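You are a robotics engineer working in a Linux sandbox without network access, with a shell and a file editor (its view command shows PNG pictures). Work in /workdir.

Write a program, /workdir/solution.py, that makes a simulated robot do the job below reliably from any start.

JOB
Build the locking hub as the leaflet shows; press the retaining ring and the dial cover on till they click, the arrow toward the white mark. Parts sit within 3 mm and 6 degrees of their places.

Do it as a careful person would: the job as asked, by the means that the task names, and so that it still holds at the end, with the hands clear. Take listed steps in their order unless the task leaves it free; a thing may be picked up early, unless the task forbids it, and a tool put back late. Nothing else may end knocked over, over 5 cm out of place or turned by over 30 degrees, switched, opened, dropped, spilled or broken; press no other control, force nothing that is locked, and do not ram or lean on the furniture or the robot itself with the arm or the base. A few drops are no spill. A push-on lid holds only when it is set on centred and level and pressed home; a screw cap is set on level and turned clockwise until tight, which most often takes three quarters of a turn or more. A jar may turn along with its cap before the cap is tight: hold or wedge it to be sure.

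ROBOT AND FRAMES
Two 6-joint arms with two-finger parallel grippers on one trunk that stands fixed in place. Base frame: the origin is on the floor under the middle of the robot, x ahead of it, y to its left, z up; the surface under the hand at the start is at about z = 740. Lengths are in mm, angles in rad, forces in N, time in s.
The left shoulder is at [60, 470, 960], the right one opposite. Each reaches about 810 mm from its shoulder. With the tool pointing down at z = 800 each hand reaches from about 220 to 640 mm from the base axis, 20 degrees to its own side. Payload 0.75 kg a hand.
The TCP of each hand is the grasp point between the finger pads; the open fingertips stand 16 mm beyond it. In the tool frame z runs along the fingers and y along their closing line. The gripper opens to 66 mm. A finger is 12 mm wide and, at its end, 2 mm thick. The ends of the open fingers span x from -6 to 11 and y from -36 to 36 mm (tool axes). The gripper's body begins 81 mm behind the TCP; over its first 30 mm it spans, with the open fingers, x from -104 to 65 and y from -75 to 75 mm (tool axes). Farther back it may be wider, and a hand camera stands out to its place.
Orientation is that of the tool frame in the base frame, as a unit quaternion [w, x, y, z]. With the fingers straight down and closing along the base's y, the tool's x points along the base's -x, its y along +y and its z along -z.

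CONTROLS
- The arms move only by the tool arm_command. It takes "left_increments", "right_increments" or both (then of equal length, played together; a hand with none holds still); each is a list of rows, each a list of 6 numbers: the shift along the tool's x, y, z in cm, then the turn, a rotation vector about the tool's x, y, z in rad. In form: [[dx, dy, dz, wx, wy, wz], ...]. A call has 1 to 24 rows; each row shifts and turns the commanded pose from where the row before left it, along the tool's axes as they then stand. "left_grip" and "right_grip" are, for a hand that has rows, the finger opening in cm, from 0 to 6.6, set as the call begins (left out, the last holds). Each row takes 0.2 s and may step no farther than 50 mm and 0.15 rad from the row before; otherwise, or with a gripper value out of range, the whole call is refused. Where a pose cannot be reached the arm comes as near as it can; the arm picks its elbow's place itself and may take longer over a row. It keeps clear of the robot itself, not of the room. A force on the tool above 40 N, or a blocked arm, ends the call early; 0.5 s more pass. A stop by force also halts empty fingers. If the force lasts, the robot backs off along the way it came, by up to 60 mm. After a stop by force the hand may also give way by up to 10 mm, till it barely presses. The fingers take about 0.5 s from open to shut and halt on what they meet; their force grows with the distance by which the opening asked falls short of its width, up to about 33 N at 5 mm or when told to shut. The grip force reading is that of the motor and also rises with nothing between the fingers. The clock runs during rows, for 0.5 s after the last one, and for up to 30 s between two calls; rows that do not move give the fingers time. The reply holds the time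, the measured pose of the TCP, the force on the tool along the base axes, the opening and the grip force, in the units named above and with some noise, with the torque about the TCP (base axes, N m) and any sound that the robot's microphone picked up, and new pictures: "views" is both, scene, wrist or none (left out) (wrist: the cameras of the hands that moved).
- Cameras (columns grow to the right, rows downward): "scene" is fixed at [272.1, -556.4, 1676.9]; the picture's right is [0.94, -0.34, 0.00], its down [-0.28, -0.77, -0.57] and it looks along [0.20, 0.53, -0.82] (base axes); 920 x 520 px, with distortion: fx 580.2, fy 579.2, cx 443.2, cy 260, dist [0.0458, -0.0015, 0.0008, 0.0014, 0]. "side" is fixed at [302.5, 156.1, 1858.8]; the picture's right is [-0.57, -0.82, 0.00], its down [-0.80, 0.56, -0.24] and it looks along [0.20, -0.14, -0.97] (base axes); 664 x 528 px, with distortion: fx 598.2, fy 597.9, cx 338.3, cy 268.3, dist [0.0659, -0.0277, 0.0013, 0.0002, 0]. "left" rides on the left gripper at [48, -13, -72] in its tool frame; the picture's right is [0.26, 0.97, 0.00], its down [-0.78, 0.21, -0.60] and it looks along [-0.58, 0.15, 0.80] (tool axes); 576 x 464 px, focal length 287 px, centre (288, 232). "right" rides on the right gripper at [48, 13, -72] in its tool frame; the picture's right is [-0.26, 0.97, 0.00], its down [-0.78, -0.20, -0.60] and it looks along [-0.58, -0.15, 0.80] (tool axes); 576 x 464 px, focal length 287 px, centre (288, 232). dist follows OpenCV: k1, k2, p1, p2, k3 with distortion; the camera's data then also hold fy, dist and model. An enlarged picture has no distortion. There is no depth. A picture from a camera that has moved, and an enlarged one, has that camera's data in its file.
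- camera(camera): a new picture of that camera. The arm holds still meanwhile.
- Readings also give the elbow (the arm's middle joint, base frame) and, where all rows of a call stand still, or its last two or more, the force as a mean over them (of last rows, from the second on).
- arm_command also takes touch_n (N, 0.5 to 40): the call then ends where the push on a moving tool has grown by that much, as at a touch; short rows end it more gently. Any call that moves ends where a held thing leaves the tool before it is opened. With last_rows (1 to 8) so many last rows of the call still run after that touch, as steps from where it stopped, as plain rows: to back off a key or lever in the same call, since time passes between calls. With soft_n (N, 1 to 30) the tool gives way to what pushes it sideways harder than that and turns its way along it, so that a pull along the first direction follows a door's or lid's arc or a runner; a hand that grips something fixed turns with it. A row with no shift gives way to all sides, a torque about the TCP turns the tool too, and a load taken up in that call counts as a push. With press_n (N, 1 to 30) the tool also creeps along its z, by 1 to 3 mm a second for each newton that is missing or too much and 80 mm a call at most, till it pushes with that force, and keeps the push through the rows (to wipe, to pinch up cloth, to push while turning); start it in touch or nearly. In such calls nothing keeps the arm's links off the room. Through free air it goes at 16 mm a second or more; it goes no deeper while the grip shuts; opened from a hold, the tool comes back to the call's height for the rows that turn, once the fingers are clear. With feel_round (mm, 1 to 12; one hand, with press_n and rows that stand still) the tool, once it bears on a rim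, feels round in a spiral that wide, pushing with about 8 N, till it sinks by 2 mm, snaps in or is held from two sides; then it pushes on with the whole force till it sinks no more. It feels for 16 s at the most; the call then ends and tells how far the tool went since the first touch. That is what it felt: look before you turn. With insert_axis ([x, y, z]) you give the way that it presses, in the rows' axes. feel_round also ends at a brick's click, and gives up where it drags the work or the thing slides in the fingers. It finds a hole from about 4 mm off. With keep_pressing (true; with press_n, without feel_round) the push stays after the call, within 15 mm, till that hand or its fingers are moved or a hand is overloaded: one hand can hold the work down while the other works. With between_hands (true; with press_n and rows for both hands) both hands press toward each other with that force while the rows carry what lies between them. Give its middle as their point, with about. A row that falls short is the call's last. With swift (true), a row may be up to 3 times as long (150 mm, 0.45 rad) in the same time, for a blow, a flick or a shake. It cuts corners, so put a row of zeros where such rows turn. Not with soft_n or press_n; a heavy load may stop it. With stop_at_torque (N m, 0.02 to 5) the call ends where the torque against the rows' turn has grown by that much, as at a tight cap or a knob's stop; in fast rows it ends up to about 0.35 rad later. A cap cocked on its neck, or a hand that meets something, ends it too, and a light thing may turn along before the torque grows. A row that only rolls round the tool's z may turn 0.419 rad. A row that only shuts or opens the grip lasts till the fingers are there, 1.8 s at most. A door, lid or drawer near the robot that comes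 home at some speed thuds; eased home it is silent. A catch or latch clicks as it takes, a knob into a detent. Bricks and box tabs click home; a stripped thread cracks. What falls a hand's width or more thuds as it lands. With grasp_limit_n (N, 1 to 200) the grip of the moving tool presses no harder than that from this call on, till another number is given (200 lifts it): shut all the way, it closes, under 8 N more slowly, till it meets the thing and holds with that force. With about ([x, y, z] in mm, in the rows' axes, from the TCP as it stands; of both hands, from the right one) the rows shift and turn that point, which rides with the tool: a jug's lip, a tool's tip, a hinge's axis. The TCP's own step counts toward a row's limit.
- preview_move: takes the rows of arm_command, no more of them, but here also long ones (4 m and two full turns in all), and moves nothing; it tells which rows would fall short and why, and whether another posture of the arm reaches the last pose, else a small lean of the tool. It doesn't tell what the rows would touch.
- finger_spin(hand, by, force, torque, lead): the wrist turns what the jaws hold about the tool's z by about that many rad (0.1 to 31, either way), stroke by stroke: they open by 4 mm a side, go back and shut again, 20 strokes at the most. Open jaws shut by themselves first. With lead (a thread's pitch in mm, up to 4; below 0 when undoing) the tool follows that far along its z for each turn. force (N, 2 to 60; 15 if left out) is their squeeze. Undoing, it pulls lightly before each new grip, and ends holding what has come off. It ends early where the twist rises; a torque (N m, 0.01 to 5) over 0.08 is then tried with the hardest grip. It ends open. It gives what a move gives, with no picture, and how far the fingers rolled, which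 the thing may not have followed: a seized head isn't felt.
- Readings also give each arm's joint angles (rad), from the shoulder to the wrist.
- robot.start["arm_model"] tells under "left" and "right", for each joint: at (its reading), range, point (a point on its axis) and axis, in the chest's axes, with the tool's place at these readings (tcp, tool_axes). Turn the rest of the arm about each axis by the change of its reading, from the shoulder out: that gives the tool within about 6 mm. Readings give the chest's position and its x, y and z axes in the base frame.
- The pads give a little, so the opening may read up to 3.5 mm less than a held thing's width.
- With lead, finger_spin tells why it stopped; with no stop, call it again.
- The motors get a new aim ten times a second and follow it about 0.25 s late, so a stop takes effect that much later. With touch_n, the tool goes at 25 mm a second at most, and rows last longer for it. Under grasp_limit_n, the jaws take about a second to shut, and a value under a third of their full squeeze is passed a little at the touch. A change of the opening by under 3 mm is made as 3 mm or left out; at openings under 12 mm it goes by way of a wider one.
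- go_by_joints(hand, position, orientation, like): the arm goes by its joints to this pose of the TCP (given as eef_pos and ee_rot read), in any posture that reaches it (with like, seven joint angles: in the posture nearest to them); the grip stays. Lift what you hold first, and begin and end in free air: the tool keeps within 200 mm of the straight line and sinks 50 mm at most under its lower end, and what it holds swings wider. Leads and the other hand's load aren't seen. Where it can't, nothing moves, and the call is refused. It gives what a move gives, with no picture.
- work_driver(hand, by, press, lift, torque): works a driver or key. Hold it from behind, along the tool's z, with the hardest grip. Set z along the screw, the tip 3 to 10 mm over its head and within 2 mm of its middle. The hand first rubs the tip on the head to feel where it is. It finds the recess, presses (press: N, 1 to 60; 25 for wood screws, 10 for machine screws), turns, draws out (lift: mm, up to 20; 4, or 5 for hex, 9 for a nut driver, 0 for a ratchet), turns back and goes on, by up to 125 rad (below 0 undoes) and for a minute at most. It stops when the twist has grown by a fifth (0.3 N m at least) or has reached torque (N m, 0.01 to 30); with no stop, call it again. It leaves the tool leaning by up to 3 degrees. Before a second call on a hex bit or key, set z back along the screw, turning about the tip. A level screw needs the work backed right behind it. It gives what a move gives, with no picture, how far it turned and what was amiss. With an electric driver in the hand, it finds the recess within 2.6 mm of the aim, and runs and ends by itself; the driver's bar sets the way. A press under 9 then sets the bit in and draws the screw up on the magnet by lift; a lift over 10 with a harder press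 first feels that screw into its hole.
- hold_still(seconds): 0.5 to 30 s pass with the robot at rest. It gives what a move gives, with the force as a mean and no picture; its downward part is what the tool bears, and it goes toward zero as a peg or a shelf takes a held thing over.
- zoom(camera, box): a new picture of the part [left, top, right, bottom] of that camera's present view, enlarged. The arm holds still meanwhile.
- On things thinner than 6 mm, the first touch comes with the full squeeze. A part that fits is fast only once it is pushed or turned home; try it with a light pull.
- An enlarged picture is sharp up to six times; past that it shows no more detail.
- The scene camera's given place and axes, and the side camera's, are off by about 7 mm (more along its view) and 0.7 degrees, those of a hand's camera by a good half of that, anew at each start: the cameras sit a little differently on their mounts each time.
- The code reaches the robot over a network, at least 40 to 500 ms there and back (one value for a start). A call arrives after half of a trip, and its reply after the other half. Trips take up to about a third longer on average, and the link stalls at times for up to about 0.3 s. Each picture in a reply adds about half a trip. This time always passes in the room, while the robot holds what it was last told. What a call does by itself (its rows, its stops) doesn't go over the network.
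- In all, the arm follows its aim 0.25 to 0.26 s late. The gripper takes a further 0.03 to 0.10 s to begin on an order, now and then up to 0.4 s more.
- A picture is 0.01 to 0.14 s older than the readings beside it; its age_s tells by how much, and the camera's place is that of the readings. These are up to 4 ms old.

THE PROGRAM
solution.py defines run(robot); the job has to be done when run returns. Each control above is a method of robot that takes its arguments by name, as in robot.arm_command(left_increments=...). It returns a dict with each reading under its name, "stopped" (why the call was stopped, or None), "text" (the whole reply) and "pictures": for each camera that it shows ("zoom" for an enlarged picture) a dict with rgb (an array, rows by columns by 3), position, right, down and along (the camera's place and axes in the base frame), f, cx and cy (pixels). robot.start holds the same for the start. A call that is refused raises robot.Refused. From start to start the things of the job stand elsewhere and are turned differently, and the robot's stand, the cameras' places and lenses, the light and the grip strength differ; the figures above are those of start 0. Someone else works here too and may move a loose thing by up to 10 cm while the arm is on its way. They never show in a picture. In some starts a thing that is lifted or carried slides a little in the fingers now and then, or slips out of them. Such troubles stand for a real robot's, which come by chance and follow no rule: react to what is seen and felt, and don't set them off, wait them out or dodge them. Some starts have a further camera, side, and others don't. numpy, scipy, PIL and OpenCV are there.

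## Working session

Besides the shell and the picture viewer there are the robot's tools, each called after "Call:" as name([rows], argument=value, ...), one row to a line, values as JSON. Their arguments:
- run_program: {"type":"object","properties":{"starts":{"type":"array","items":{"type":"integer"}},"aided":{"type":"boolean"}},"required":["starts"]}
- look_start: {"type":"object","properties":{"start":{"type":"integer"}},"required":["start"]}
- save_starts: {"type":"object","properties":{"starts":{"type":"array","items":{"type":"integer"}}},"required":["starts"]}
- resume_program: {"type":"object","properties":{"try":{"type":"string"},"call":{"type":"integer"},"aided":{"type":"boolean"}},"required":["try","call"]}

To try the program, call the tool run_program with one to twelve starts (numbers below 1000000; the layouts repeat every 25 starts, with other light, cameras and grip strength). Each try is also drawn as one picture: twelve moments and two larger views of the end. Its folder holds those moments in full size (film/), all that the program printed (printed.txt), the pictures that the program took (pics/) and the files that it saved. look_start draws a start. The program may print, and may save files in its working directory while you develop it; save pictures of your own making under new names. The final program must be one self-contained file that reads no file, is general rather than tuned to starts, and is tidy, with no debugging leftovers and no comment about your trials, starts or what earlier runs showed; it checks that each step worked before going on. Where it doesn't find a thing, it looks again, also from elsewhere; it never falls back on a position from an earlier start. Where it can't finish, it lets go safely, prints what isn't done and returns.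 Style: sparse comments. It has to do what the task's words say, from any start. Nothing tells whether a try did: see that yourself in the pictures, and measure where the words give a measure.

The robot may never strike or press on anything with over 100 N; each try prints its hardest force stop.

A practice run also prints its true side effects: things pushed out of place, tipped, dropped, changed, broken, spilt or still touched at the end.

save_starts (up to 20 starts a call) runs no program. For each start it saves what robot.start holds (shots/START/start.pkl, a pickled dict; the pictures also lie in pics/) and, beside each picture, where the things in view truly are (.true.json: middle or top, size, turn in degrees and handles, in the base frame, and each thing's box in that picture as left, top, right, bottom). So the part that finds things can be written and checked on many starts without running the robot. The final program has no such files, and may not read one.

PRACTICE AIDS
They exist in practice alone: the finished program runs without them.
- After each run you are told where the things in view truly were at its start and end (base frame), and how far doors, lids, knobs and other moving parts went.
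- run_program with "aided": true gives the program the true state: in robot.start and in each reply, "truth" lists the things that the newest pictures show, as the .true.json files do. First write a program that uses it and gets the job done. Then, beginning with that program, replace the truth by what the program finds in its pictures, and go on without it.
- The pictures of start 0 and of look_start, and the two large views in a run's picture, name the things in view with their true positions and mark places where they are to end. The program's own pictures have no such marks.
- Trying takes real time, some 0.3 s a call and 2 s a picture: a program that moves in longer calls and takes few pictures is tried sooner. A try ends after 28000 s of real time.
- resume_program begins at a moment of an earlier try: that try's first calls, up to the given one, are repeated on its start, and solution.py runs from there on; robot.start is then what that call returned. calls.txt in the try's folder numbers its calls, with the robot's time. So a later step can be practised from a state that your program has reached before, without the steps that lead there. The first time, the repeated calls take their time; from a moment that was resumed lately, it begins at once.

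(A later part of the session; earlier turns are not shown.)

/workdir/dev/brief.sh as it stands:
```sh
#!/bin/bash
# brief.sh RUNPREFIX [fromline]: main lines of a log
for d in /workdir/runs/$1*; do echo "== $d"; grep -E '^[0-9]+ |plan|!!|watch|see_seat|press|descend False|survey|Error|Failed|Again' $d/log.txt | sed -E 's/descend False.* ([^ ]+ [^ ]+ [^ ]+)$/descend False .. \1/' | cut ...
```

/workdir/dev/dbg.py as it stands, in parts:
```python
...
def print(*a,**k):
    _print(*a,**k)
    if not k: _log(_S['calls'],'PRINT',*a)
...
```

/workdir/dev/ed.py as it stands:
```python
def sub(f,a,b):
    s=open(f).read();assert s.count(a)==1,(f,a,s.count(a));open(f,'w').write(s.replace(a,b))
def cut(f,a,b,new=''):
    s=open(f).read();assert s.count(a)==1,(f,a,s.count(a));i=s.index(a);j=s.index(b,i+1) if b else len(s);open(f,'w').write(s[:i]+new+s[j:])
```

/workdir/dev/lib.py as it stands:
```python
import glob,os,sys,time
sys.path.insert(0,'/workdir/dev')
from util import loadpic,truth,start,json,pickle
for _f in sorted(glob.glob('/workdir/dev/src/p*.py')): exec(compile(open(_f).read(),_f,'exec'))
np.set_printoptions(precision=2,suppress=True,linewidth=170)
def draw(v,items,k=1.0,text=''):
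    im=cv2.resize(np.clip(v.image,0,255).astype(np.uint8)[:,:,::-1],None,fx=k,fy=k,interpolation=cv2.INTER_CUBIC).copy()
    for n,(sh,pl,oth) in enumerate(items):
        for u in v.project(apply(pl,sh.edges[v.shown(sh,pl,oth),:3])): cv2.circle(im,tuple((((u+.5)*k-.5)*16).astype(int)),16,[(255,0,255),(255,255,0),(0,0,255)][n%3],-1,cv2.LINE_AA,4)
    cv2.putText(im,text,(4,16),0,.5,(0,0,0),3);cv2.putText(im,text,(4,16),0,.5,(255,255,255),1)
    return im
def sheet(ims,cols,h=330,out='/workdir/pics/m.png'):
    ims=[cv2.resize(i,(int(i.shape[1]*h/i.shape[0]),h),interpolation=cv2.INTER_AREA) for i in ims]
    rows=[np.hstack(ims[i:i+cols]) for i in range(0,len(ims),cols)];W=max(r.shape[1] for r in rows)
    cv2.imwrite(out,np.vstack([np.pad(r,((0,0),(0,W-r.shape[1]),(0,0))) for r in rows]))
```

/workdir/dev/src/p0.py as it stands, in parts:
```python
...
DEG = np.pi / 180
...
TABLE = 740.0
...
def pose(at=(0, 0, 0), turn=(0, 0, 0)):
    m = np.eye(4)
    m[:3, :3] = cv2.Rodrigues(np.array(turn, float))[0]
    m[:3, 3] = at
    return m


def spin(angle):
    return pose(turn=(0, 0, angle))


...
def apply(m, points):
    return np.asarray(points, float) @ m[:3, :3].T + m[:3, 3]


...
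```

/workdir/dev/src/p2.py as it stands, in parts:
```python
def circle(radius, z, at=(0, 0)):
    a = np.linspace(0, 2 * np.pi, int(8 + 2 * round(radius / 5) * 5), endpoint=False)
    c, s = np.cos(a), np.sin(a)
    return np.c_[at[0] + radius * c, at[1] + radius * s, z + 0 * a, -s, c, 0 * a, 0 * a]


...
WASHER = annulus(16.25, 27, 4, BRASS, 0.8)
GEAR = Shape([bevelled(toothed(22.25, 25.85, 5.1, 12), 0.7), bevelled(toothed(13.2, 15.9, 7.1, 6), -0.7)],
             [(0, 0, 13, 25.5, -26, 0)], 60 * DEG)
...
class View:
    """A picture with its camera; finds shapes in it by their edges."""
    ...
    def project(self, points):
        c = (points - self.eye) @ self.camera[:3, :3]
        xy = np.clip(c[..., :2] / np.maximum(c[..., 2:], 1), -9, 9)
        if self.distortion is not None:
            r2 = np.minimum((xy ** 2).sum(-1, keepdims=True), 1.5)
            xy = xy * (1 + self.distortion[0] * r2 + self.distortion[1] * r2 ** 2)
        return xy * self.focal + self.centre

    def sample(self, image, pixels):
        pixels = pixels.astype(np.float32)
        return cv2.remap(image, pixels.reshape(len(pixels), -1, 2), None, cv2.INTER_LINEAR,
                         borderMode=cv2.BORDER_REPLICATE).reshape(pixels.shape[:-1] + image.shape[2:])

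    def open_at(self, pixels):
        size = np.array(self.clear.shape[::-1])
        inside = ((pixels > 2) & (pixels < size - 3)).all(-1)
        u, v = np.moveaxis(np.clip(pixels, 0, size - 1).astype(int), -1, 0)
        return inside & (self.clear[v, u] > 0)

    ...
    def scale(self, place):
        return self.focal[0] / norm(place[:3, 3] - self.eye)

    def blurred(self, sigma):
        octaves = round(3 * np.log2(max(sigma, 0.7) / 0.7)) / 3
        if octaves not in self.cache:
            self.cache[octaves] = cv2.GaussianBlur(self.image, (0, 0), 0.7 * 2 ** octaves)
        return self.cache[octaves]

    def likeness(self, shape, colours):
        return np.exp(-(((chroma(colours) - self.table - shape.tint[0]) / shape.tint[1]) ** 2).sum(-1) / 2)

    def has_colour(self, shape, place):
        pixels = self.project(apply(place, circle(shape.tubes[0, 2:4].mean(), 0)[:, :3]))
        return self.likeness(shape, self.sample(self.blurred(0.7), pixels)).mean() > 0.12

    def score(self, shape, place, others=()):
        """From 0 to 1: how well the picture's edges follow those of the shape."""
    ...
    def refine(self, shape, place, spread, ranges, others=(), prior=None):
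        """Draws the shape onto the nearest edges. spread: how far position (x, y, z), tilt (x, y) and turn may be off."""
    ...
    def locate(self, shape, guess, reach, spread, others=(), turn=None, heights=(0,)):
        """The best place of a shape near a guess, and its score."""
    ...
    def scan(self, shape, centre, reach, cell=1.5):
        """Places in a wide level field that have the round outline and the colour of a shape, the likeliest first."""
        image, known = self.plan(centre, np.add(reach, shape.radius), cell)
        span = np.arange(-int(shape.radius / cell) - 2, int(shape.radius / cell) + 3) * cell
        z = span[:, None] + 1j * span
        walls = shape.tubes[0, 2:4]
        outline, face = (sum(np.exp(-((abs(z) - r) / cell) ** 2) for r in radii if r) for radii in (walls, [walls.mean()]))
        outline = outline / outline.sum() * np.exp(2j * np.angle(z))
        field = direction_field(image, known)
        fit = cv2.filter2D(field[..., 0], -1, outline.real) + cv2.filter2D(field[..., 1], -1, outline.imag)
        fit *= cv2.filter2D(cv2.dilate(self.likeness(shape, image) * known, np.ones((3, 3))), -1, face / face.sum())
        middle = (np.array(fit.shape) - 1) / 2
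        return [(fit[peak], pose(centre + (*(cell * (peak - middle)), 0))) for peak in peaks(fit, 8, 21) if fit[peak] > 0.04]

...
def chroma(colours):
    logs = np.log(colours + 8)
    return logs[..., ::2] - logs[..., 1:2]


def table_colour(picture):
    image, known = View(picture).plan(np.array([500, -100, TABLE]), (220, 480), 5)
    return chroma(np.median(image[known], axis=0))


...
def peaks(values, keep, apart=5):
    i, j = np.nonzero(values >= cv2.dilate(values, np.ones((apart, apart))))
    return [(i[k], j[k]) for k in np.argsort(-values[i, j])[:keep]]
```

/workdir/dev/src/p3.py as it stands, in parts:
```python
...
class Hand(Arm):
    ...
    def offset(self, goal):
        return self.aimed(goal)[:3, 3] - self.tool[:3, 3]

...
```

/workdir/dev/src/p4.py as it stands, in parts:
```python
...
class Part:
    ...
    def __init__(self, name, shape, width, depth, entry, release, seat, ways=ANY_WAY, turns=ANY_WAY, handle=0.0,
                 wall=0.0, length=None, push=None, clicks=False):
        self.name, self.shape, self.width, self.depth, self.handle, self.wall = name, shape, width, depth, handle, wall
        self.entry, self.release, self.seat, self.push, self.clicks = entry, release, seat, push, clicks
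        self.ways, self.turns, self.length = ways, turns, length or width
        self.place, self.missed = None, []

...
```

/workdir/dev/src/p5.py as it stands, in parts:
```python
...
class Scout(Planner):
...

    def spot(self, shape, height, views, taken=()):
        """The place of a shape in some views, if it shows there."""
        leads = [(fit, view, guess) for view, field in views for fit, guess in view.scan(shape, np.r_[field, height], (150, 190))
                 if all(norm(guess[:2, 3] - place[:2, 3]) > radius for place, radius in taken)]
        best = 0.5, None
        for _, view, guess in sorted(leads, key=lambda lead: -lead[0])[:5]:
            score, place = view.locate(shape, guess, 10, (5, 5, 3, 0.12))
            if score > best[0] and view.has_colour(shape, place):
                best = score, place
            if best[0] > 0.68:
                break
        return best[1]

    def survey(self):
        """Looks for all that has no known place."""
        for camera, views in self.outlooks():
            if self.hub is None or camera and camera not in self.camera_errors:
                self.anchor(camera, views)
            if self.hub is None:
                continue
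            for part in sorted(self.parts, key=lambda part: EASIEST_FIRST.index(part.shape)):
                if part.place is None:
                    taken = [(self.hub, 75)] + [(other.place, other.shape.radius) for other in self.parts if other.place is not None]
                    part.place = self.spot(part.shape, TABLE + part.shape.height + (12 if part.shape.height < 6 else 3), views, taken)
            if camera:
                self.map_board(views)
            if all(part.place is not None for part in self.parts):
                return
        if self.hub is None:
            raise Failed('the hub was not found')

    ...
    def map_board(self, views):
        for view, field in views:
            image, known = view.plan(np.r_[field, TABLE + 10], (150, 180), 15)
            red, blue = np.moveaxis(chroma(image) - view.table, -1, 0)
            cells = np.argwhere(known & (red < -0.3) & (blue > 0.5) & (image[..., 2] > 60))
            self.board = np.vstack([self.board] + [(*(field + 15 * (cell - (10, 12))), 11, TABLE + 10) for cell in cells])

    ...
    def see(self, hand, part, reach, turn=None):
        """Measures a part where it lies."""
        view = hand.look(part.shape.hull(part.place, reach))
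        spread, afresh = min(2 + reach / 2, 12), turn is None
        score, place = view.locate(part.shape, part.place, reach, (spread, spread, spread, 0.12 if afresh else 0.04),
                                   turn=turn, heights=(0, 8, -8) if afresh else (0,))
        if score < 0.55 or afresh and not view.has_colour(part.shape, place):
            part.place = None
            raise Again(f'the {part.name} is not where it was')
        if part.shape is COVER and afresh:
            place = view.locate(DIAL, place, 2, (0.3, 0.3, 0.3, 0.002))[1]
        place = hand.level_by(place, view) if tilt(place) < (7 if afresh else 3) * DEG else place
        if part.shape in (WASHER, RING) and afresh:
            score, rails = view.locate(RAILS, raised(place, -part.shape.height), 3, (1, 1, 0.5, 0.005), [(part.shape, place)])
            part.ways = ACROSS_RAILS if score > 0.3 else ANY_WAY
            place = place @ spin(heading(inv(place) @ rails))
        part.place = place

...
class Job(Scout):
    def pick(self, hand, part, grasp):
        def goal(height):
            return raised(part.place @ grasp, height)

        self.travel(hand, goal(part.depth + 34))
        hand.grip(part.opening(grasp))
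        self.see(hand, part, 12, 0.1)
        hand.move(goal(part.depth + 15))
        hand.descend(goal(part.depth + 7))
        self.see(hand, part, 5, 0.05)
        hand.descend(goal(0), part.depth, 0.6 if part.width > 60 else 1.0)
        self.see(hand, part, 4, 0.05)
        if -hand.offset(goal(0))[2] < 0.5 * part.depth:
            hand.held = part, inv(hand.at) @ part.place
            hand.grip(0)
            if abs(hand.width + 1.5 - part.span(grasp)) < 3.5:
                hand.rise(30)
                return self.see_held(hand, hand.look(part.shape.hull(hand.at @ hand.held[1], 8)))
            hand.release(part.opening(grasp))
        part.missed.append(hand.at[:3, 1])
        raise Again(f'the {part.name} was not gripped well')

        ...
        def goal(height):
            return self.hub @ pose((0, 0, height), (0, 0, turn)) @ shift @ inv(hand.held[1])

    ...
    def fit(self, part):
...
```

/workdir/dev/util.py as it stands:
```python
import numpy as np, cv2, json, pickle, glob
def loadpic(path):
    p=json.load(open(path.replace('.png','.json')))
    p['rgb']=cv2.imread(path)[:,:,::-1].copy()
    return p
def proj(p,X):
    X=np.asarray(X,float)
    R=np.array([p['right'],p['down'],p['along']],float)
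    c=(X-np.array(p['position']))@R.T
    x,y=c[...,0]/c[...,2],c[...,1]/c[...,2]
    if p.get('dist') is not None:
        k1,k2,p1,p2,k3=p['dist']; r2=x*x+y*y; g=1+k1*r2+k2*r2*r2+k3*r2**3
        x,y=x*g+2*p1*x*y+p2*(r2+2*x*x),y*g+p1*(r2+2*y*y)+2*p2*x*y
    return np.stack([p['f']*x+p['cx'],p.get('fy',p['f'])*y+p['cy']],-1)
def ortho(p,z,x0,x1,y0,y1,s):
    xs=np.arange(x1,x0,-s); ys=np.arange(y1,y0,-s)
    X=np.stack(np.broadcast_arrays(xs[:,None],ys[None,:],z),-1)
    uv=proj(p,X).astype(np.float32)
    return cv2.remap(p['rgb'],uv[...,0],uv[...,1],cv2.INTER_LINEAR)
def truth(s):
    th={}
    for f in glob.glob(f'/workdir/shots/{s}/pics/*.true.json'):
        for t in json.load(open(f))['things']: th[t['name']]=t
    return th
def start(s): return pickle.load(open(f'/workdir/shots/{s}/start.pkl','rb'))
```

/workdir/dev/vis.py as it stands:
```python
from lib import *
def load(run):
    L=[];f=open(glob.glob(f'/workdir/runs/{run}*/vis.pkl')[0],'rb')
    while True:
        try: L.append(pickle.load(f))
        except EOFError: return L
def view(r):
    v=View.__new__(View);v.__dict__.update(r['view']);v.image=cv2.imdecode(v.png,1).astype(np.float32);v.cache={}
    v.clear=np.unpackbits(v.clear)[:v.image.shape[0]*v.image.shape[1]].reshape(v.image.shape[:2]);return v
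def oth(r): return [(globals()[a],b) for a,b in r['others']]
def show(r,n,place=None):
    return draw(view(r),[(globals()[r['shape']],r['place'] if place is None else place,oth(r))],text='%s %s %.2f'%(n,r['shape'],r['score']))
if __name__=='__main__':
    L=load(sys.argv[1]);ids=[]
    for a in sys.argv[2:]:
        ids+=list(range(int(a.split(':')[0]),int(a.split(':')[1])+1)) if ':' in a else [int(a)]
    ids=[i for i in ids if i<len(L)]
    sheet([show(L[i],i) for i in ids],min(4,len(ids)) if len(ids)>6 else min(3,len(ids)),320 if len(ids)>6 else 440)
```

Call:
run_program(starts=[1,2,3,4], aided=true)

```text
start 1: the program ran to its end; ended at 832 s after 599 calls; force stops 0; side effects: none; picture: runs/034_start1/film.png
truly, at the start (base frame, mm): thrust washer middle [538.0, 194.0, 762.0], turned -122.0 degrees; drive gear middle [413.0, -60.0, 753.0], turned -6.0 degrees; return spring middle [602.0, 124.0, 757.0], turned -60.0 degrees; dial spring middle [414.0, -241.0, 746.0], turned -20.0 degrees; clutch ring middle [640.0, -363.0, 746.0], turned -23.0 degrees; cam cup middle [333.0, -391.0, 753.0], turned -8.0 degrees; retaining ring middle [491.0, 117.0, 762.0], turned -122.0 degrees; dial cover middle [617.0, -504.0, 766.0], turned 25.0 degrees; parts board middle [562.0, 127.0, 750.0], turned -122.0 degrees
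truly, at the end (base frame, mm): thrust washer middle [560.0, -150.0, 797.0], turned -167.0 degrees; drive gear middle [560.0, -150.0, 812.0], turned -31.0 degrees; return spring middle [561.0, -149.0, 802.0], turned -115.0 degrees; dial spring middle [560.0, -151.0, 843.0], turned -27.0 degrees; clutch ring middle [561.0, -150.0, 815.0], turned 30.0 degrees; cam cup middle [560.0, -151.0, 834.0], turned -49.0 degrees; retaining ring middle [560.0, -150.0, 828.0], turned -167.0 degrees; dial cover middle [560.0, -150.0, 848.0], turned -89.0 degrees
the return spring is not where it was

start 2: the program ran to its end; ended at 387 s after 285 calls; force stops 0; side effects: none; picture: runs/034_start2/film.png
truly, at the start (base frame, mm): thrust washer middle [486.0, 193.0, 762.0], turned -111.0 degrees; drive gear middle [638.0, 89.0, 759.0], turned -133.0 degrees; return spring middle [365.0, -49.0, 747.0], turned 149.0 degrees; dial spring middle [453.0, -337.0, 746.0], turned 101.0 degrees; clutch ring middle [590.0, -312.0, 746.0], turned -13.0 degrees; cam cup middle [355.0, -214.0, 753.0], turned 49.0 degrees; retaining ring middle [453.0, 109.0, 762.0], turned -111.0 degrees; dial cover middle [537.0, -441.0, 766.0], turned 73.0 degrees; parts board middle [521.0, 131.0, 750.0], turned -111.0 degrees
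truly, at the end (base frame, mm): thrust washer middle [560.0, -150.0, 797.0], turned -129.0 degrees; drive gear middle [638.0, 89.0, 759.0], turned -133.0 degrees; return spring middle [365.0, -49.0, 747.0], turned 149.0 degrees; dial spring middle [453.0, -337.0, 746.0], turned 101.0 degrees; clutch ring middle [590.0, -312.0, 746.0], turned -13.0 degrees; cam cup middle [355.0, -214.0, 753.0], turned 49.0 degrees; retaining ring middle [453.0, 109.0, 762.0], turned -111.0 degrees; dial cover middle [537.0, -441.0, 766.0], turned 73.0 degrees; parts board middle [521.0, 131.0, 750.0], turned -111.0 degrees
the thrust washer was not gripped well
~~~~~~~^^
  File "solution.py", line 1166, in build
    self.fit(part)
    ~~~~~~~~^^^^^^
  File "solution.py", line 1278, in _fit2
    return _fit(s,p)
  File "solution.py", line 1208, in g
    c=_S['calls'];r=f(self,*a,**k)
                    ~^^^^^^^^^^^^^
  File "solution.py", line 1153, in fit
    raise Failed(f'the {part.name} was not found')
<run_path>.Failed: the drive gear was not found

start 3: the program ran to its end; ended at 620 s after 442 calls; force stops 0; side effects: none; picture: runs/034_start3/film.png
truly, at the start (base frame, mm): thrust washer middle [523.0, 71.0, 762.0], turned -83.0 degrees; drive gear middle [406.0, -128.0, 753.0], turned 116.0 degrees; return spring middle [353.0, 12.0, 747.0], turned -168.0 degrees; dial spring middle [523.0, -398.0, 746.0], turned 65.0 degrees; clutch ring middle [345.0, -238.0, 746.0], turned 179.0 degrees; cam cup middle [605.0, -485.0, 753.0], turned 164.0 degrees; retaining ring middle [534.0, -19.0, 762.0], turned -83.0 degrees; dial cover middle [405.0, -434.0, 766.0], turned -98.0 degrees; parts board middle [583.0, 33.0, 750.0], turned -83.0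 degrees
truly, at the end (base frame, mm): thrust washer middle [561.0, -250.0, 797.0], turned -177.0 degrees; drive gear middle [560.0, -250.0, 812.0], turned 150.0 degrees; return spring middle [560.0, -249.0, 802.0], turned 170.0 degrees; dial spring middle [562.0, -249.0, 843.0], turned 78.0 degrees; clutch ring middle [560.0, -250.0, 815.0], turned 150.0 degrees; cam cup middle [561.0, -250.0, 834.0], turned -167.0 degrees; retaining ring middle [560.0, -250.0, 828.0], turned -76.0 degrees; dial cover middle [560.0, -250.0, 848.0], turned -90.0 degrees
the drive gear is not where it was

start 4: the program ran to its end; ended at 193 s after 94 calls; force stops 0; side effects: none; picture: runs/034_start4/film.png
truly, at the start (base frame, mm): thrust washer middle [505.0, 244.0, 762.0], turned -87.0 degrees; drive gear middle [378.0, 22.0, 753.0], turned -101.0 degrees; return spring middle [679.0, 237.0, 755.0], turned 79.0 degrees; dial spring middle [324.0, -343.0, 746.0], turned 118.0 degrees; clutch ring middle [522.0, -273.0, 746.0], turned -159.0 degrees; cam cup middle [328.0, -188.0, 753.0], turned 54.0 degrees; retaining ring middle [510.0, 155.0, 762.0], turned -87.0 degrees; dial cover middle [701.0, -312.0, 766.0], turned 91.0 degrees; parts board middle [563.0, 203.0, 750.0], turned -87.0 degrees
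truly, at the end (base frame, mm): thrust washer middle [505.0, 244.0, 762.0], turned -87.0 degrees; drive gear middle [378.0, 22.0, 753.0], turned -101.0 degrees; return spring middle [679.0, 237.0, 755.0], turned 79.0 degrees; dial spring middle [324.0, -343.0, 746.0], turned 118.0 degrees; clutch ring middle [522.0, -273.0, 746.0], turned -159.0 degrees; cam cup middle [328.0, -188.0, 753.0], turned 54.0 degrees; retaining ring middle [510.0, 155.0, 762.0], turned -87.0 degrees; dial cover middle [701.0, -312.0, 766.0], turned 91.0 degrees; parts board middle [563.0, 203.0, 750.0], turned -87.0 degrees; leaflet middle [840.0, -25.0, 873.0], turned -87.0 degrees
the thrust washer is not where it was
the thrust washer is not where it was
the thrust washer is not where it was
the thrust washer is not where it was
the thrust washer is not where it was
the thrust washer is not where it was
the thrust washer is not where it was
the thrust washer is not where it was
e "solution.py", line 1166, in build
    self.fit(part)
    ~~~~~~~~^^^^^^
  File "solution.py", line 1278, in _fit2
    return _fit(s,p)
  File "solution.py", line 1208, in g
    c=_S['calls'];r=f(self,*a,**k)
                    ~^^^^^^^^^^^^^
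  File "solution.py", line 1161, in fit
    raise Failed(f'the {part.name} could not be fitted')
<run_path>.Failed: the thrust washer could not be fitted
```

```bash
cd /workdir; head -16 runs/034_start4/log.txt | cut -c1-330; echo; head -7 runs/034_start2/log.txt | cut -c1-330; grep -B7 -A1 'PRINT' runs/034_start2/log.txt | cut -c1-250; sed -n '/fit drive gear/,$p' runs/034_start2/log.txt | grep -v grip | head -8 | cut -c1-200; grep -B4 PRINT runs/034_start[13]/log.txt -h | cut -c1-200
```

```text
0 survey
  12 calibrate (0) [-5.02  1.79  0.94]
   v1 HUB r60 0.85 [560.8 -56.1 822.6] d [ 6.7 -8.4  2.9] tilt [0.3 2.7] yaw 2.2 0.5s
  spot 11 HUB 0.92 COVER 0.75 RETURN_SPRING 0.74 DIAL_SPRING 0.85 WASHER 0.93 RING 0.94 CUP 0.90 CLUTCH 0.87 GEAR 0.00/0.71
  12 survey (12) hub [561. -52. 824.] board 128 thrust [2. 1.] drive [ 1. -2.] retaining [ 2. -0.] return [4. 1.] clutch [ 0. -2.] cam [ 1. -1.] dial [ 0. -1.] dial [-0. -3.]
12 fit thrust washer
  12 plan (0) left lean 8 q [-0.53 -0.59  1.17  0.19  1.02 -1.68] spot [300. 100.]
  16 grip (1) 66 -> 66.0
  17 calibrate (0) [-3.07  2.05 -0.83]
   v11 WASHER r50 0.87 [508.2 250.4 759.6] d [1.5 5.1 5.4] tilt [-2.5 -5. ] yaw 0.1 0.1s
17 PRINT the thrust washer is not where it was
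17 recover
18 survey
  spot 13 WASHER 0.93
  25 survey (7) hub [561. -52. 824.] board 257 thrust [2. 1.] drive [ 1. -2.] retaining [ 2. -0.] return [4. 1.] clutch [ 0. -2.] cam [ 1. -1.] dial [ 0. -1.] dial [-0. -3.]
  25 plan (0) left lean 0 q [-0.47 -0.59  1.17  0.03  1.02 -1.53] spot [300. 100.]

0 survey
  11 calibrate (0) [-1.76 -2.9   1.42]
   v1 HUB r60 0.88 [ 558.8 -149.   827.9] d [-8.2 -4.3  7.1] tilt [ 1.5 -3.5] yaw -5.3 0.3s
  spot 14 HUB 0.83 COVER 0.72 RETURN_SPRING 0.81 DIAL_SPRING 0.89 WASHER 0.93 RING 0.93 CUP 0.88 CLUTCH 0.82 GEAR 0.21/0.18/0.13/0.00/0.00
  spot 20 HUB 0.76 GEAR 0.00/0.00/0.00/0.00/0.00
  spot 25 GEAR 0.16/0.19/0.15/0.00/0.00
  spot 30 GEAR 0.00/0.00/0.00/0.00/0.00
133 pick right thrust washer 
  135 grip (1) 66 -> 66.0
   v74 WASHER r12 0.77 [301.5 -23.9 744.9] d [-0.5  3.4  1.5] tilt [-0.9 -1.7] yaw -60.1 0.1s
  139 descend True -1.6,-1.8,8 -2.2,-2.6,2 -0.1,0.6,1
   v75 WASHER r5 0.77 [301.5 -26.  745.2] d [ 0.7 -0.7  0.3] tilt [ 0.1 -0. ] yaw -60.1 0.1s
  147 descend False -0.8,1.3,12 -1.1,1.2,10 -1.4,-1.0,4 -1.4,-1.0,4 0.7,0.8,4 0.7,0.6,4 0.8,0.3,2 0.7,0.4,2(F6)
   v76 WASHER r4 0.76 [301.4 -26.  745.1] d [-0.1  0.  -0.1] tilt [ 0. -0.] yaw -60.1 0.1s
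148 PRINT the thrust washer was not gripped well
148 recover
--
  File "solution.py", line 1208, in g
    c=_S['calls'];r=f(self,*a,**k)
                    ~^^^^^^^^^^^^^
  File "solution.py", line 1153, in fit
    raise Failed(f'the {part.name} was not found')
<run_path>.Failed: the drive gear was not found

285 PRINT ~~~~~~~^^
  File "solution.py", line 1166, in build
192 fit drive gear
192 survey
  spot 97 GEAR 0.00 GEAR  GEAR  GEAR  GEAR 0.00 GEAR 0.00/0.00/0.00/0.18/0.11 GEAR  GEAR 0.00/0.00 GEAR 0.00/0.00/0.15/0.00/0.00 GEAR 0.19/0.00 GEAR 0.23/0.00/0.24/0.00/0.00 GEAR 0.00/0.00/0.17/0.00/0
  spot 102 GEAR 0.00/0.00/0.00/0.00/0.00
  spot 107 GEAR 0.21/0.20/0.15/0.00/0.00
  spot 112 GEAR 0.00/0.00/0.00/0.00/0.00
  285 survey (93) hub [ 562. -155.  829.] board 1680 thrust [ 2. -5.] drive None retaining [ 3. -3.] return [  1. -11.] clutch [-1. -5.] cam [ 0. -5.] dial [ 0. -4.] dial [-1. -5.]
Traceback (most recent call last):
237 pick left return spring 
      T return spring [577.0, 107.0, 757.0] -61.0 0
  239 grip (1) 66 -> 65.9
   v75 RETURN_SPRING r12 0.00 [601.5 117.1 762.4] d [0. 0. 0.] tilt [ 0. -0.] yaw -0.0 0.1s
240 PRINT the return spring is not where it was
--
      T drive gear [407.0, -48.0, 753.0] 115.0 0
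      T drive gear [407.0, -33.0, 753.0] 115.0 0
  85 grip (1) 66 -> 65.9
   v33 GEAR r12 0.00 [ 406.9 -128.4  764.2] d [0. 0. 0.] tilt [0. 0.] yaw -2.5 0.2s
86 PRINT the drive gear is not where it was
```

```bash
cd /workdir/dev && python3 - <<'EOF'
from vis import *
L=load('034_start4');r=L[11];v=view(r);ims=[show(r,11)]
px=v.project(apply(r['place'],circle(WASHER.tubes[0,2:4].mean(),0)[:,:3]));c=v.sample(v.blurred(.7),px);print(c[::6],chroma(c)[::6]-v.table,v.table)
ims.append(cv2.imread('/workdir/runs/034_start4/pics/000_left.png'))
for f in sorted(glob.glob('/workdir/runs/034_start2/pics/*.png')):
    v=View(loadpic(f[:-4]) if False else loadpic(f))
    p=np.array([[638,89,765.]]);u=v.project(p)[0];sc=v.scale(pose(p[0]))
    if v.open_at(u[None])[0] and ((p[0]-v.eye)@v.camera[:3,2])>0 and sc>.95:
        r=int(65*sc);im=np.pad(v.image.astype(np.uint8),((r,r),(r,r),(0,0)))[int(u[1]):int(u[1])+2*r,int(u[0]):int(u[0])+2*r,::-1].copy()
        n=os.path.basename(f)
        if int(n[:3])<25 or 'left' in n: ims.append(im);print(n,sc)
sheet(ims[:8],4,330)
EOF
```

```text
[[128.97  80.43  28.26]
 [127.21  80.11  28.11]
 [108.83  66.35  22.16]
 [106.74  64.96  23.1 ]
 [101.08  62.07  21.64]
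 [ 79.32  44.52  11.89]
 [127.94  81.14  28.78]
 [125.07  78.04  27.11]] [[ 0.57 -0.63]
 [ 0.56 -0.63]
 [ 0.58 -0.64]
 [ 0.58 -0.59]
 [ 0.57 -0.6 ]
 [ 0.64 -0.71]
 [ 0.55 -0.62]
 [ 0.57 -0.63]] [-0.13 -0.26]
008_zoom.png 0.9631820406879643
011_zoom.png 1.1774469984805531
016_zoom.png 1.407618476673028
017_zoom.png 1.5799290254805503
020_zoom.png 1.5521552857056535
021_zoom.png 1.3669214457375671
098_left.png 1.165691718039702
305_left.png 1.1380321438966436
```

View /workdir/pics/m.png

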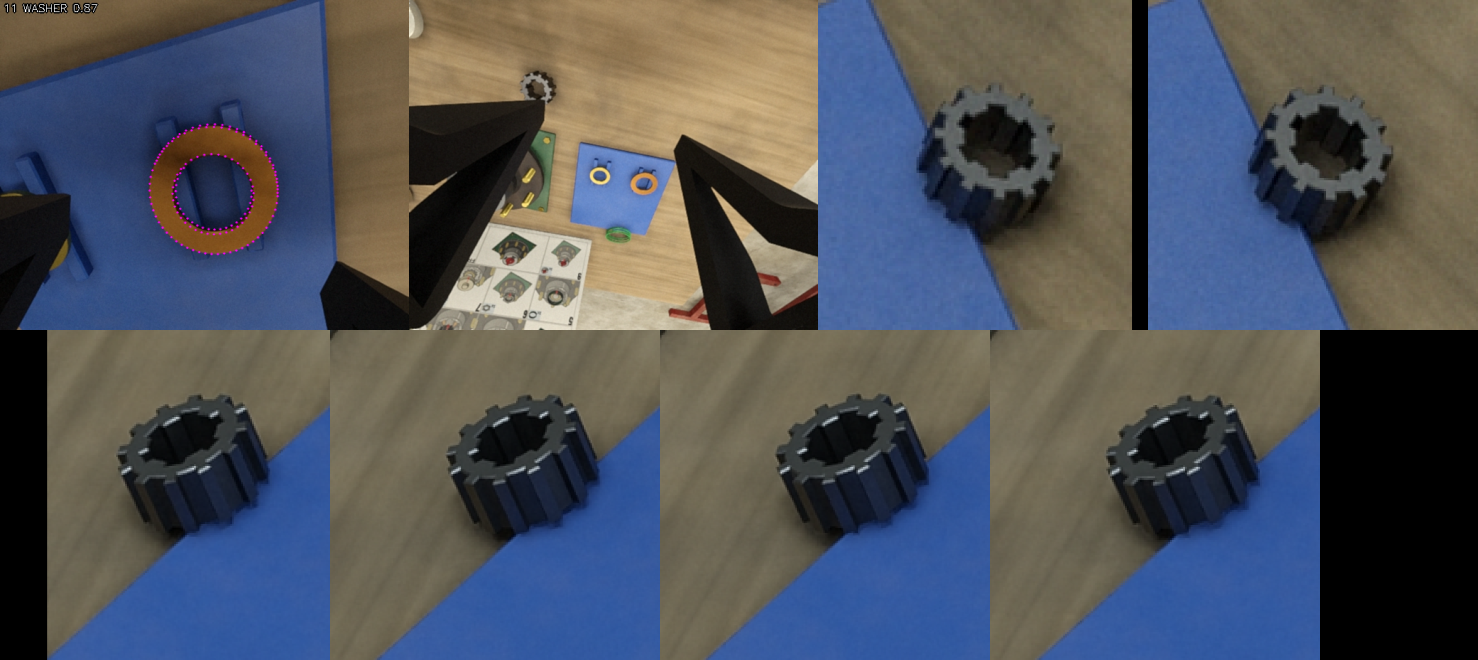

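```bash
cd /workdir/dev && python3 - <<'EOF'
from ed import *
sub('src/p2.py',"""    return chroma(np.median(image[known], axis=0))
""","""    return chroma(np.median(image[known & (image[..., 0] > 1.1 * image[..., 2]) & (image[..., 0] > 50)], axis=0))
""")
EOF
cat > t1.py <<'EOF'
from lib import *
for s in range(20):
    print(s,*[(n,table_colour(p)) for n,p in start(s)['pictures'].items()],truth(s)['drive gear']['tilt'],truth(s)['return spring']['tilt']) if s<8 else 0
D='/workdir/runs/034_start2/pics/'
st=start(2)['pictures']
for n,cam in (('008_zoom','side'),('011_zoom','side'),('017_zoom','scene'),('020_zoom','scene'),('098_left','left'),('305_left','left')):
    v=View(loadpic(D+n+'.png'),table=table_colour(st[cam]))
    L=v.scan(GEAR,np.array([630,100,769.]),(150,190));print(n,[(round(float(a),3),m[:2,3].round().tolist()) for a,m in L[:4]])
    for tl in (0,1):
        g=pose((645,78,771)) if not tl else pose((645,80,771),(.3,.2,0))
        s,m=v.locate(GEAR,g,12,(5,5,3,.12));print('    ',round(s,2),m[:3,3],m[:2,2]/DEG,v.likeness(GEAR,v.sample(v.image,v.project(apply(m,circle(19,0)[:,:3])))).mean())
EOF
python3 t1.py
```

```text
0 ('scene', array([ 0.17, -0.34], dtype=float32)) ('right', array([ 0.09, -0.26], dtype=float32)) ('left', array([ 0.08, -0.27], dtype=float32)) ('side', array([ 0.16, -0.31], dtype=float32)) 16 0
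1 ('scene', array([-0.02, -0.15], dtype=float32)) ('right', array([ 0.03, -0.18], dtype=float32)) ('left', array([ 0.12, -0.22], dtype=float32)) ('side', array([ 0.15, -0.25], dtype=float32)) 0 0
2 ('scene', array([ 0.06, -0.21], dtype=float32)) ('right', array([ 0.07, -0.21], dtype=float32)) ('left', array([ 0.1 , -0.23], dtype=float32)) ('side', array([ 0.1 , -0.25], dtype=float32)) 16 0
3 ('scene', array([ 0.17, -0.32], dtype=float32)) ('right', array([ 0.18, -0.3 ], dtype=float32)) ('left', array([ 0.19, -0.32], dtype=float32)) ('side', array([ 0.19, -0.3 ], dtype=float32)) 0 0
4 ('scene', array([ 0.15, -0.29], dtype=float32)) ('right', array([ 0.15, -0.28], dtype=float32)) ('left', array([ 0.16, -0.31], dtype=float32)) ('side', array([ 0.19, -0.31], dtype=float32)) 0 15
5 ('scene', array([ 0.2 , -0.33], dtype=float32)) ('right', array([ 0.17, -0.3 ], dtype=float32)) ('left', array([ 0.17, -0.31], dtype=float32)) ('side', array([ 0.19, -0.31], dtype=float32)) 21 0
6 ('scene', array([ 0.14, -0.32], dtype=float32)) ('right', array([ 0.12, -0.3 ], dtype=float32)) ('left', array([ 0.13, -0.28], dtype=float32)) ('side', array([ 0.17, -0.29], dtype=float32)) 0 0
7 ('scene', array([ 0.06, -0.23], dtype=float32)) ('right', array([ 0.13, -0.25], dtype=float32)) ('left', array([ 0.15, -0.26], dtype=float32)) ('side', array([ 0.11, -0.23], dtype=float32)) 18 10
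008_zoom [(0.178, [648.0, 94.0]), (0.131, [454.0, 106.0]), (0.081, [542.0, -72.0]), (0.076, [504.0, -110.0])]
     0.57 [647.78  91.74 769.19] [13.95 -5.38] 0.8383367874895149
     0.57 [647.87  91.91 768.88] [13.94 -5.87] 0.8394980955340468
011_zoom [(0.172, [646.0, 92.0]), (0.12, [615.0, -84.0]), (0.108, [458.0, 109.0]), (0.103, [770.0, 36.0])]
     0.63 [647.8   92.06 768.74] [14.77 -5.52] 0.843454294012286
     0.63 [647.89  92.14 768.45] [14.84 -6.13] 0.8434945519732947
017_zoom [(0.142, [642.0, 64.0]), (0.129, [627.0, 84.0]), (0.125, [484.0, 178.0]), (0.098, [476.0, 205.0])]
     0.5 [640.29  67.03 773.86] [14.41 -5.02] 0.9755476922128281
     0.23 [641.14  69.39 772.86] [ 13.21 -14.92] 0.8956918188647038
020_zoom [(0.148, [642.0, 64.0]), (0.145, [747.0, -102.0]), (0.141, [768.0, -34.0]), (0.138, [748.0, -83.0])]
     0.53 [639.95  67.58 774.3 ] [14.37 -5.14] 0.9696307632021887
     0.18 [647.56  71.49 773.35] [ 10.34 -16.34] 0.5381281073769769
098_left [(0.216, [771.0, 6.0]), (0.197, [734.0, -54.0]), (0.182, [740.0, 52.0]), (0.171, [632.0, 92.0])]
     0.56 [637.59  89.87 766.63] [15.87 -5.12] 0.9865078569818895
     0.57 [638.17  89.68 765.69] [16.11 -4.87] 0.9889568069761431
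305_left [(0.233, [770.0, 8.0]), (0.189, [735.0, -54.0]), (0.183, [741.0, 54.0]), (0.168, [633.0, 92.0])]
     0.55 [637.93  90.63 766.81] [15.82 -5.55] 0.9905836663937221
     0.56 [637.82  90.67 766.9 ] [16.01 -5.56] 0.991444198056144
```

```bash
cd /workdir/dev && cat > t1.py <<'EOF'
from vis import *
L=load('034_start2')
for r in L[:15]: print(r['shape'],r['guess'][:3,3],round(r['score'],2),r['place'][:3,3],r['view']['table'])
D='/workdir/runs/034_start2/pics/'
st=start(2)['pictures'];ims=[]
for n,cam in (('011_zoom','side'),('017_zoom','scene'),('305_left','left')):
    v=View(loadpic(D+n+'.png'),table=table_colour(st[cam]))
    g=pose((645,78,771));s,m=v.locate(GEAR,g,12,(5,5,3,.12))
    m2=v.refine(GEAR,m@spin(30*DEG),(5,5,3,.12,.12,.1),(1.5,1,.7,.5));print(s,v.score(GEAR,m2))
    u=v.project(m[:3,3][None])[0];r=int(45*v.scale(m));k=200/r
    ims.append(draw(v,[(GEAR,m,())],k)[max(0,int((u[1]-r)*k)):int((u[1]+r)*k),max(0,int((u[0]-r)*k)):int((u[0]+r)*k)])
sheet(ims,3,400)
EOF
python3 t1.py
```

```text
HUB [ 564.  -146.5  830. ] 0.83 [ 567.02 -144.7   820.74] [ 0.05 -0.2 ]
HUB [ 567.02 -144.7   820.74] 0.88 [ 558.84 -149.05  827.88] [ 0.06 -0.2 ]
COVER [ 534. -443.  777.] 0.72 [ 536.38 -445.74  771.04] [ 0.05 -0.2 ]
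RETURN_SPRING [365.5 -56.5 757. ] 0.81 [364.92 -56.89 756.98] [ 0.05 -0.2 ]
DIAL_SPRING [ 452.5 -341.   755. ] 0.89 [ 453.04 -341.48  750.11] [ 0.05 -0.2 ]
WASHER [487. 189. 756.] 0.93 [488.44 190.7  754.04] [ 0.05 -0.2 ]
RING [455.5 105.  757. ] 0.93 [455.65 106.48 754.69] [ 0.05 -0.2 ]
CUP [ 355.  -218.5  759. ] 0.88 [ 355.3  -218.97  755.43] [ 0.05 -0.2 ]
CLUTCH [ 586.5 -317.   755. ] 0.82 [ 588.99 -317.04  751.89] [ 0.05 -0.2 ]
GEAR [ 747.  -288.5  769. ] 0.21 [ 747.97 -285.2   770.36] [ 0.05 -0.2 ]
GEAR [ 747. -289.  769.] 0.18 [ 749.06 -280.84  771.25] [ 0.05 -0.2 ]
GEAR [ 789. -130.  769.] 0.13 [ 793.25 -131.81  767.44] [ 0.05 -0.2 ]
GEAR [ 726. -341.  769.] 0.0 [ 726. -341.  769.] [ 0.05 -0.2 ]
GEAR [765.   25.5 769. ] 0.0 [765.   25.5 769. ] [ 0.05 -0.2 ]
HUB [ 556.5 -173.5  830. ] 0.76 [ 553.68 -166.18  836.79] [ 0.05 -0.14]
0.6270777 0.33651304
0.49899802 0.32838514
0.5521888 0.3642964
```

View /workdir/pics/m.png

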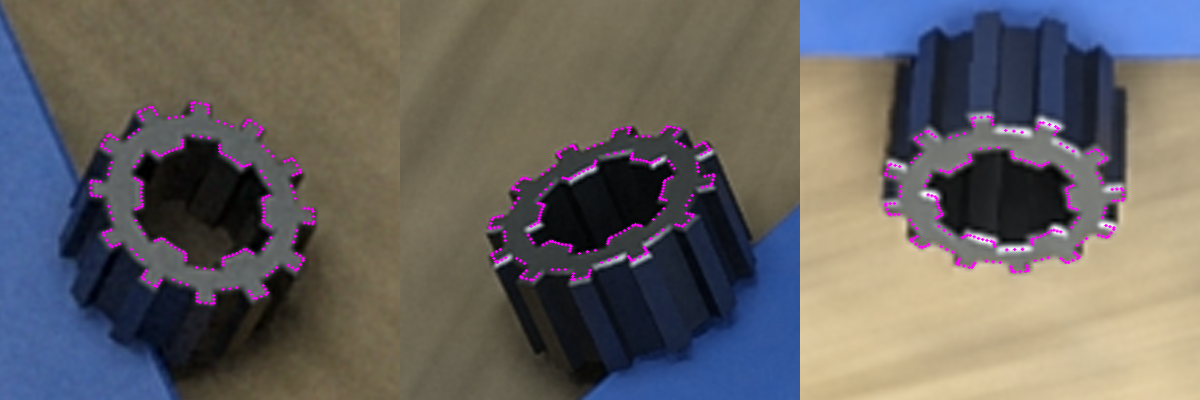

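```bash
cd /workdir/dev && python3 - <<'EOF'
from ed import *
cut('src/p5.py',"    def spot(","    def survey(",'''    def spot(self, shape, height, views, taken=(), doubted=()):
        """The place of a shape in some views, if it shows there."""
        leads = [(fit, view, guess) for view, field in views for fit, guess in view.scan(shape, np.r_[field, height], (150, 190))
                 if all(norm(guess[:2, 3] - place[:2, 3]) > radius for place, radius in taken)]
        best = 0.4 if shape.period else 0.53, None
        for _, view, guess in sorted(leads, key=lambda lead: -lead[0] / (1 + (lead[2][0, 3] > 720)))[:20]:
            score, place = view.locate(shape, guess, 10, (5, 5, 3, 0.12))
            score -= 0.12 * sum(norm((place - other)[:2, 3]) < 20 for other in doubted)
            if score > best[0] and view.has_colour(shape, place):
                best = score, place
            if best[0] > (0.55 if shape.period else 0.68):
                break
        return best[1]

''')
sub('src/p5.py',"""                    part.place = self.spot(part.shape, TABLE + part.shape.height + (12 if part.shape.height < 6 else 3), views, taken)
""","""                    height = TABLE + part.shape.height + (12 if part.shape.height < 6 else 3)
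                    part.place = self.spot(part.shape, height, views, taken, part.doubted)
""")
sub('src/p5.py',"""        if score < 0.55 or afresh and not view.has_colour(part.shape, place):
            part.place = None
""","""        if score < 0.5 or afresh and score < 0.72 and not view.has_colour(part.shape, place):
            part.doubted += [part.place] * afresh
            part.place = None
""")
sub('src/p4.py',"self.place, self.missed = None, []","self.place, self.missed, self.doubted = None, [], []")
sub('src/p2.py',"peaks(fit, 8, 21) if fit[peak] > 0.04","peaks(fit, 12, 21) if fit[peak] > 0.04")
sub('src/p5.py',"if -hand.offset(goal(0))[2] < 0.5 * part.depth:","if -hand.offset(goal(0))[2] < 3.3:")
sub('src/p5.py',"""                self.map_board(views)
""","""                self.map_board(views, camera)
""") if 0 else 0
EOF
cat > bias.py <<'EOF'
import sys,glob,numpy as np
np.set_printoptions(precision=2,suppress=True,linewidth=170)
R={}
for pre in sys.argv[1:]:
  for f in glob.glob(f'/workdir/runs/{pre}*/bias.txt'):
    rows=[l.split() for l in open(f)]
    for r in rows:
        a=np.array(r[1:],float);est,tr,ray=a[:3],a[3:6],a[6:9]
        hub=np.array([560,round(np.median([float(x[5]) for x in rows])/50)*50,828.3])
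        e=est-(tr-hub);u=ray/np.linalg.norm(ray);h=u[:2]/np.linalg.norm(u[:2])
        R.setdefault(r[0],[]).append([e[:2]@h,h[0]*e[1]-h[1]*e[0],e[2],e@u,np.linalg.norm(ray)])
for k,v in R.items(): v=np.array(v);print('%-15s n=%2d fwd,side,z,ray,dist'%(k,len(v)),v.mean(0),'sd',v.std(0)[:3])
EOF
python3 bias.py 034; W=120 ./brief.sh 034_start[13] | grep -E '==|see_seat|insert|press|!!|push' | grep -v insert
```

```text
thrust_washer   n= 9 fwd,side,z,ray,dist [ 0.03  0.01  0.19 -0.14 98.88] sd [0.28 0.33 0.34]
drive_gear      n= 9 fwd,side,z,ray,dist [ -0.08  -0.19   0.43  -0.38 100.2 ] sd [0.28 0.27 0.27]
retaining_ring  n= 6 fwd,side,z,ray,dist [-0.16  0.05  0.44 -0.41 97.75] sd [0.4  0.26 0.23]
return_spring   n= 6 fwd,side,z,ray,dist [ 0.63  0.08 -0.63  0.86 99.66] sd [0.28 0.22 0.34]
clutch_ring     n= 6 fwd,side,z,ray,dist [ -0.16  -0.01   0.64  -0.6  100.44] sd [0.29 0.43 0.29]
cam_cup         n= 6 fwd,side,z,ray,dist [  0.01   0.08  -0.55   0.48 104.24] sd [0.39 0.2  0.23]
dial_spring     n=24 fwd,side,z,ray,dist [  1.22  -0.19  -1.53   1.94 100.23] sd [1.6  0.29 2.75]
dial_cover      n=12 fwd,side,z,ray,dist [ -0.43   0.43  -0.43   0.12 111.88] sd [0.39 0.41 0.36]
== /workdir/runs/034_start1
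  84 see_seat (4) [-1.1 -0.5 -1.4] tilt [0.2 0.3] yaw -0.0
  148 see_seat (4) [ 0.4 -0.   0.2] tilt [-0.1  0. ] yaw -0.4
212 push retaining ring
  226 press (1) 10 F [ 0.13 -0.18  4.17] at [ 567.5 -143.9  848.5] None
  227 !! heard: snap
  227 press (1) 15 F [ 7.04  4.15 17.84] at [ 567.4 -144.6  846.8] None
  232 see_seat (4) [-0.3 -0.1  0.1] tilt [0.8 0.4] yaw -0.0
  326 see_seat (4) [-1.8 -1.3 -2.1] tilt [1.2 0.9] yaw -0.0
  365 see_seat (4) [-0.   0.3  0.8] tilt [-0.3  0.3] yaw -0.9
  407 see_seat (4) [ 0.2  0.  -0. ] tilt [-0. -0.] yaw 0.0
  512 see_seat (4) [-0.4  0.3 -1. ] tilt [-0.1  0. ] yaw 0.0
  590 press (1) 10 F [1.11 1.72 8.72] at [ 562.9 -148.   882.4] None
  591 press (1) 15 F [ 4.83  2.96 17.84] at [ 562.8 -147.9  882.3] None
  592 !! heard: snap
  592 press (1) 20 F [ 4.91  3.29 21.68] at [ 562.7 -148.1  881.3] None
  598 see_seat (4) [ 3.7 -0.2 -1.6] tilt [-1.4 -1.6] yaw 1.2
== /workdir/runs/034_start3
  80 see_seat (4) [-1.1 -0.2 -1.4] tilt [-0.   0.1] yaw -0.0
  140 see_seat (4) [ 0.  -0.3  0.1] tilt [-0.2  0.1] yaw -0.9
175 push retaining ring
  190 press (1) 10 F [ 3.94  2.11 15.24] at [ 560.4 -251.1  846.9] None
  191 press (1) 15 F [-7.42 -2.74 12.84] at [ 560.3 -251.1  846.9] None
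  192 !! heard: snap
  192 press (1) 20 F [-1.32  0.39 21.66] at [ 559.8 -251.7  845.9] None
  197 see_seat (4) [-0.2 -0.   0.1] tilt [0.3 0.1] yaw 0.0
  240 see_seat (4) [-1.5 -1.3 -2.2] tilt [0.1 1.1] yaw -0.0
  280 see_seat (4) [-0.3 -0.2  0.5] tilt [0.1 0.1] yaw 0.0
  316 see_seat (4) [ 0.6 -1.3 -0.2] tilt [-0. -0.] yaw 0.0
  389 see_seat (4) [-2.3 -1.  -0.9] tilt [-0.3  0.3] yaw 0.0
  433 press (1) 10 F [3.02 1.66 9.92] at [ 563.3 -251.4  877.7] None
  434 press (1) 15 F [-7.21 -2.58 13.34] at [ 563.3 -251.6  877.5] None
  435 !! heard: snap
  435 press (1) 20 F [ 0.52  0.38 21.43] at [ 563.2 -251.7  876.8] None
  441 see_seat (4) [-0.4 -0.6  0.6] tilt [-0.1 -0.1] yaw -0.7
```

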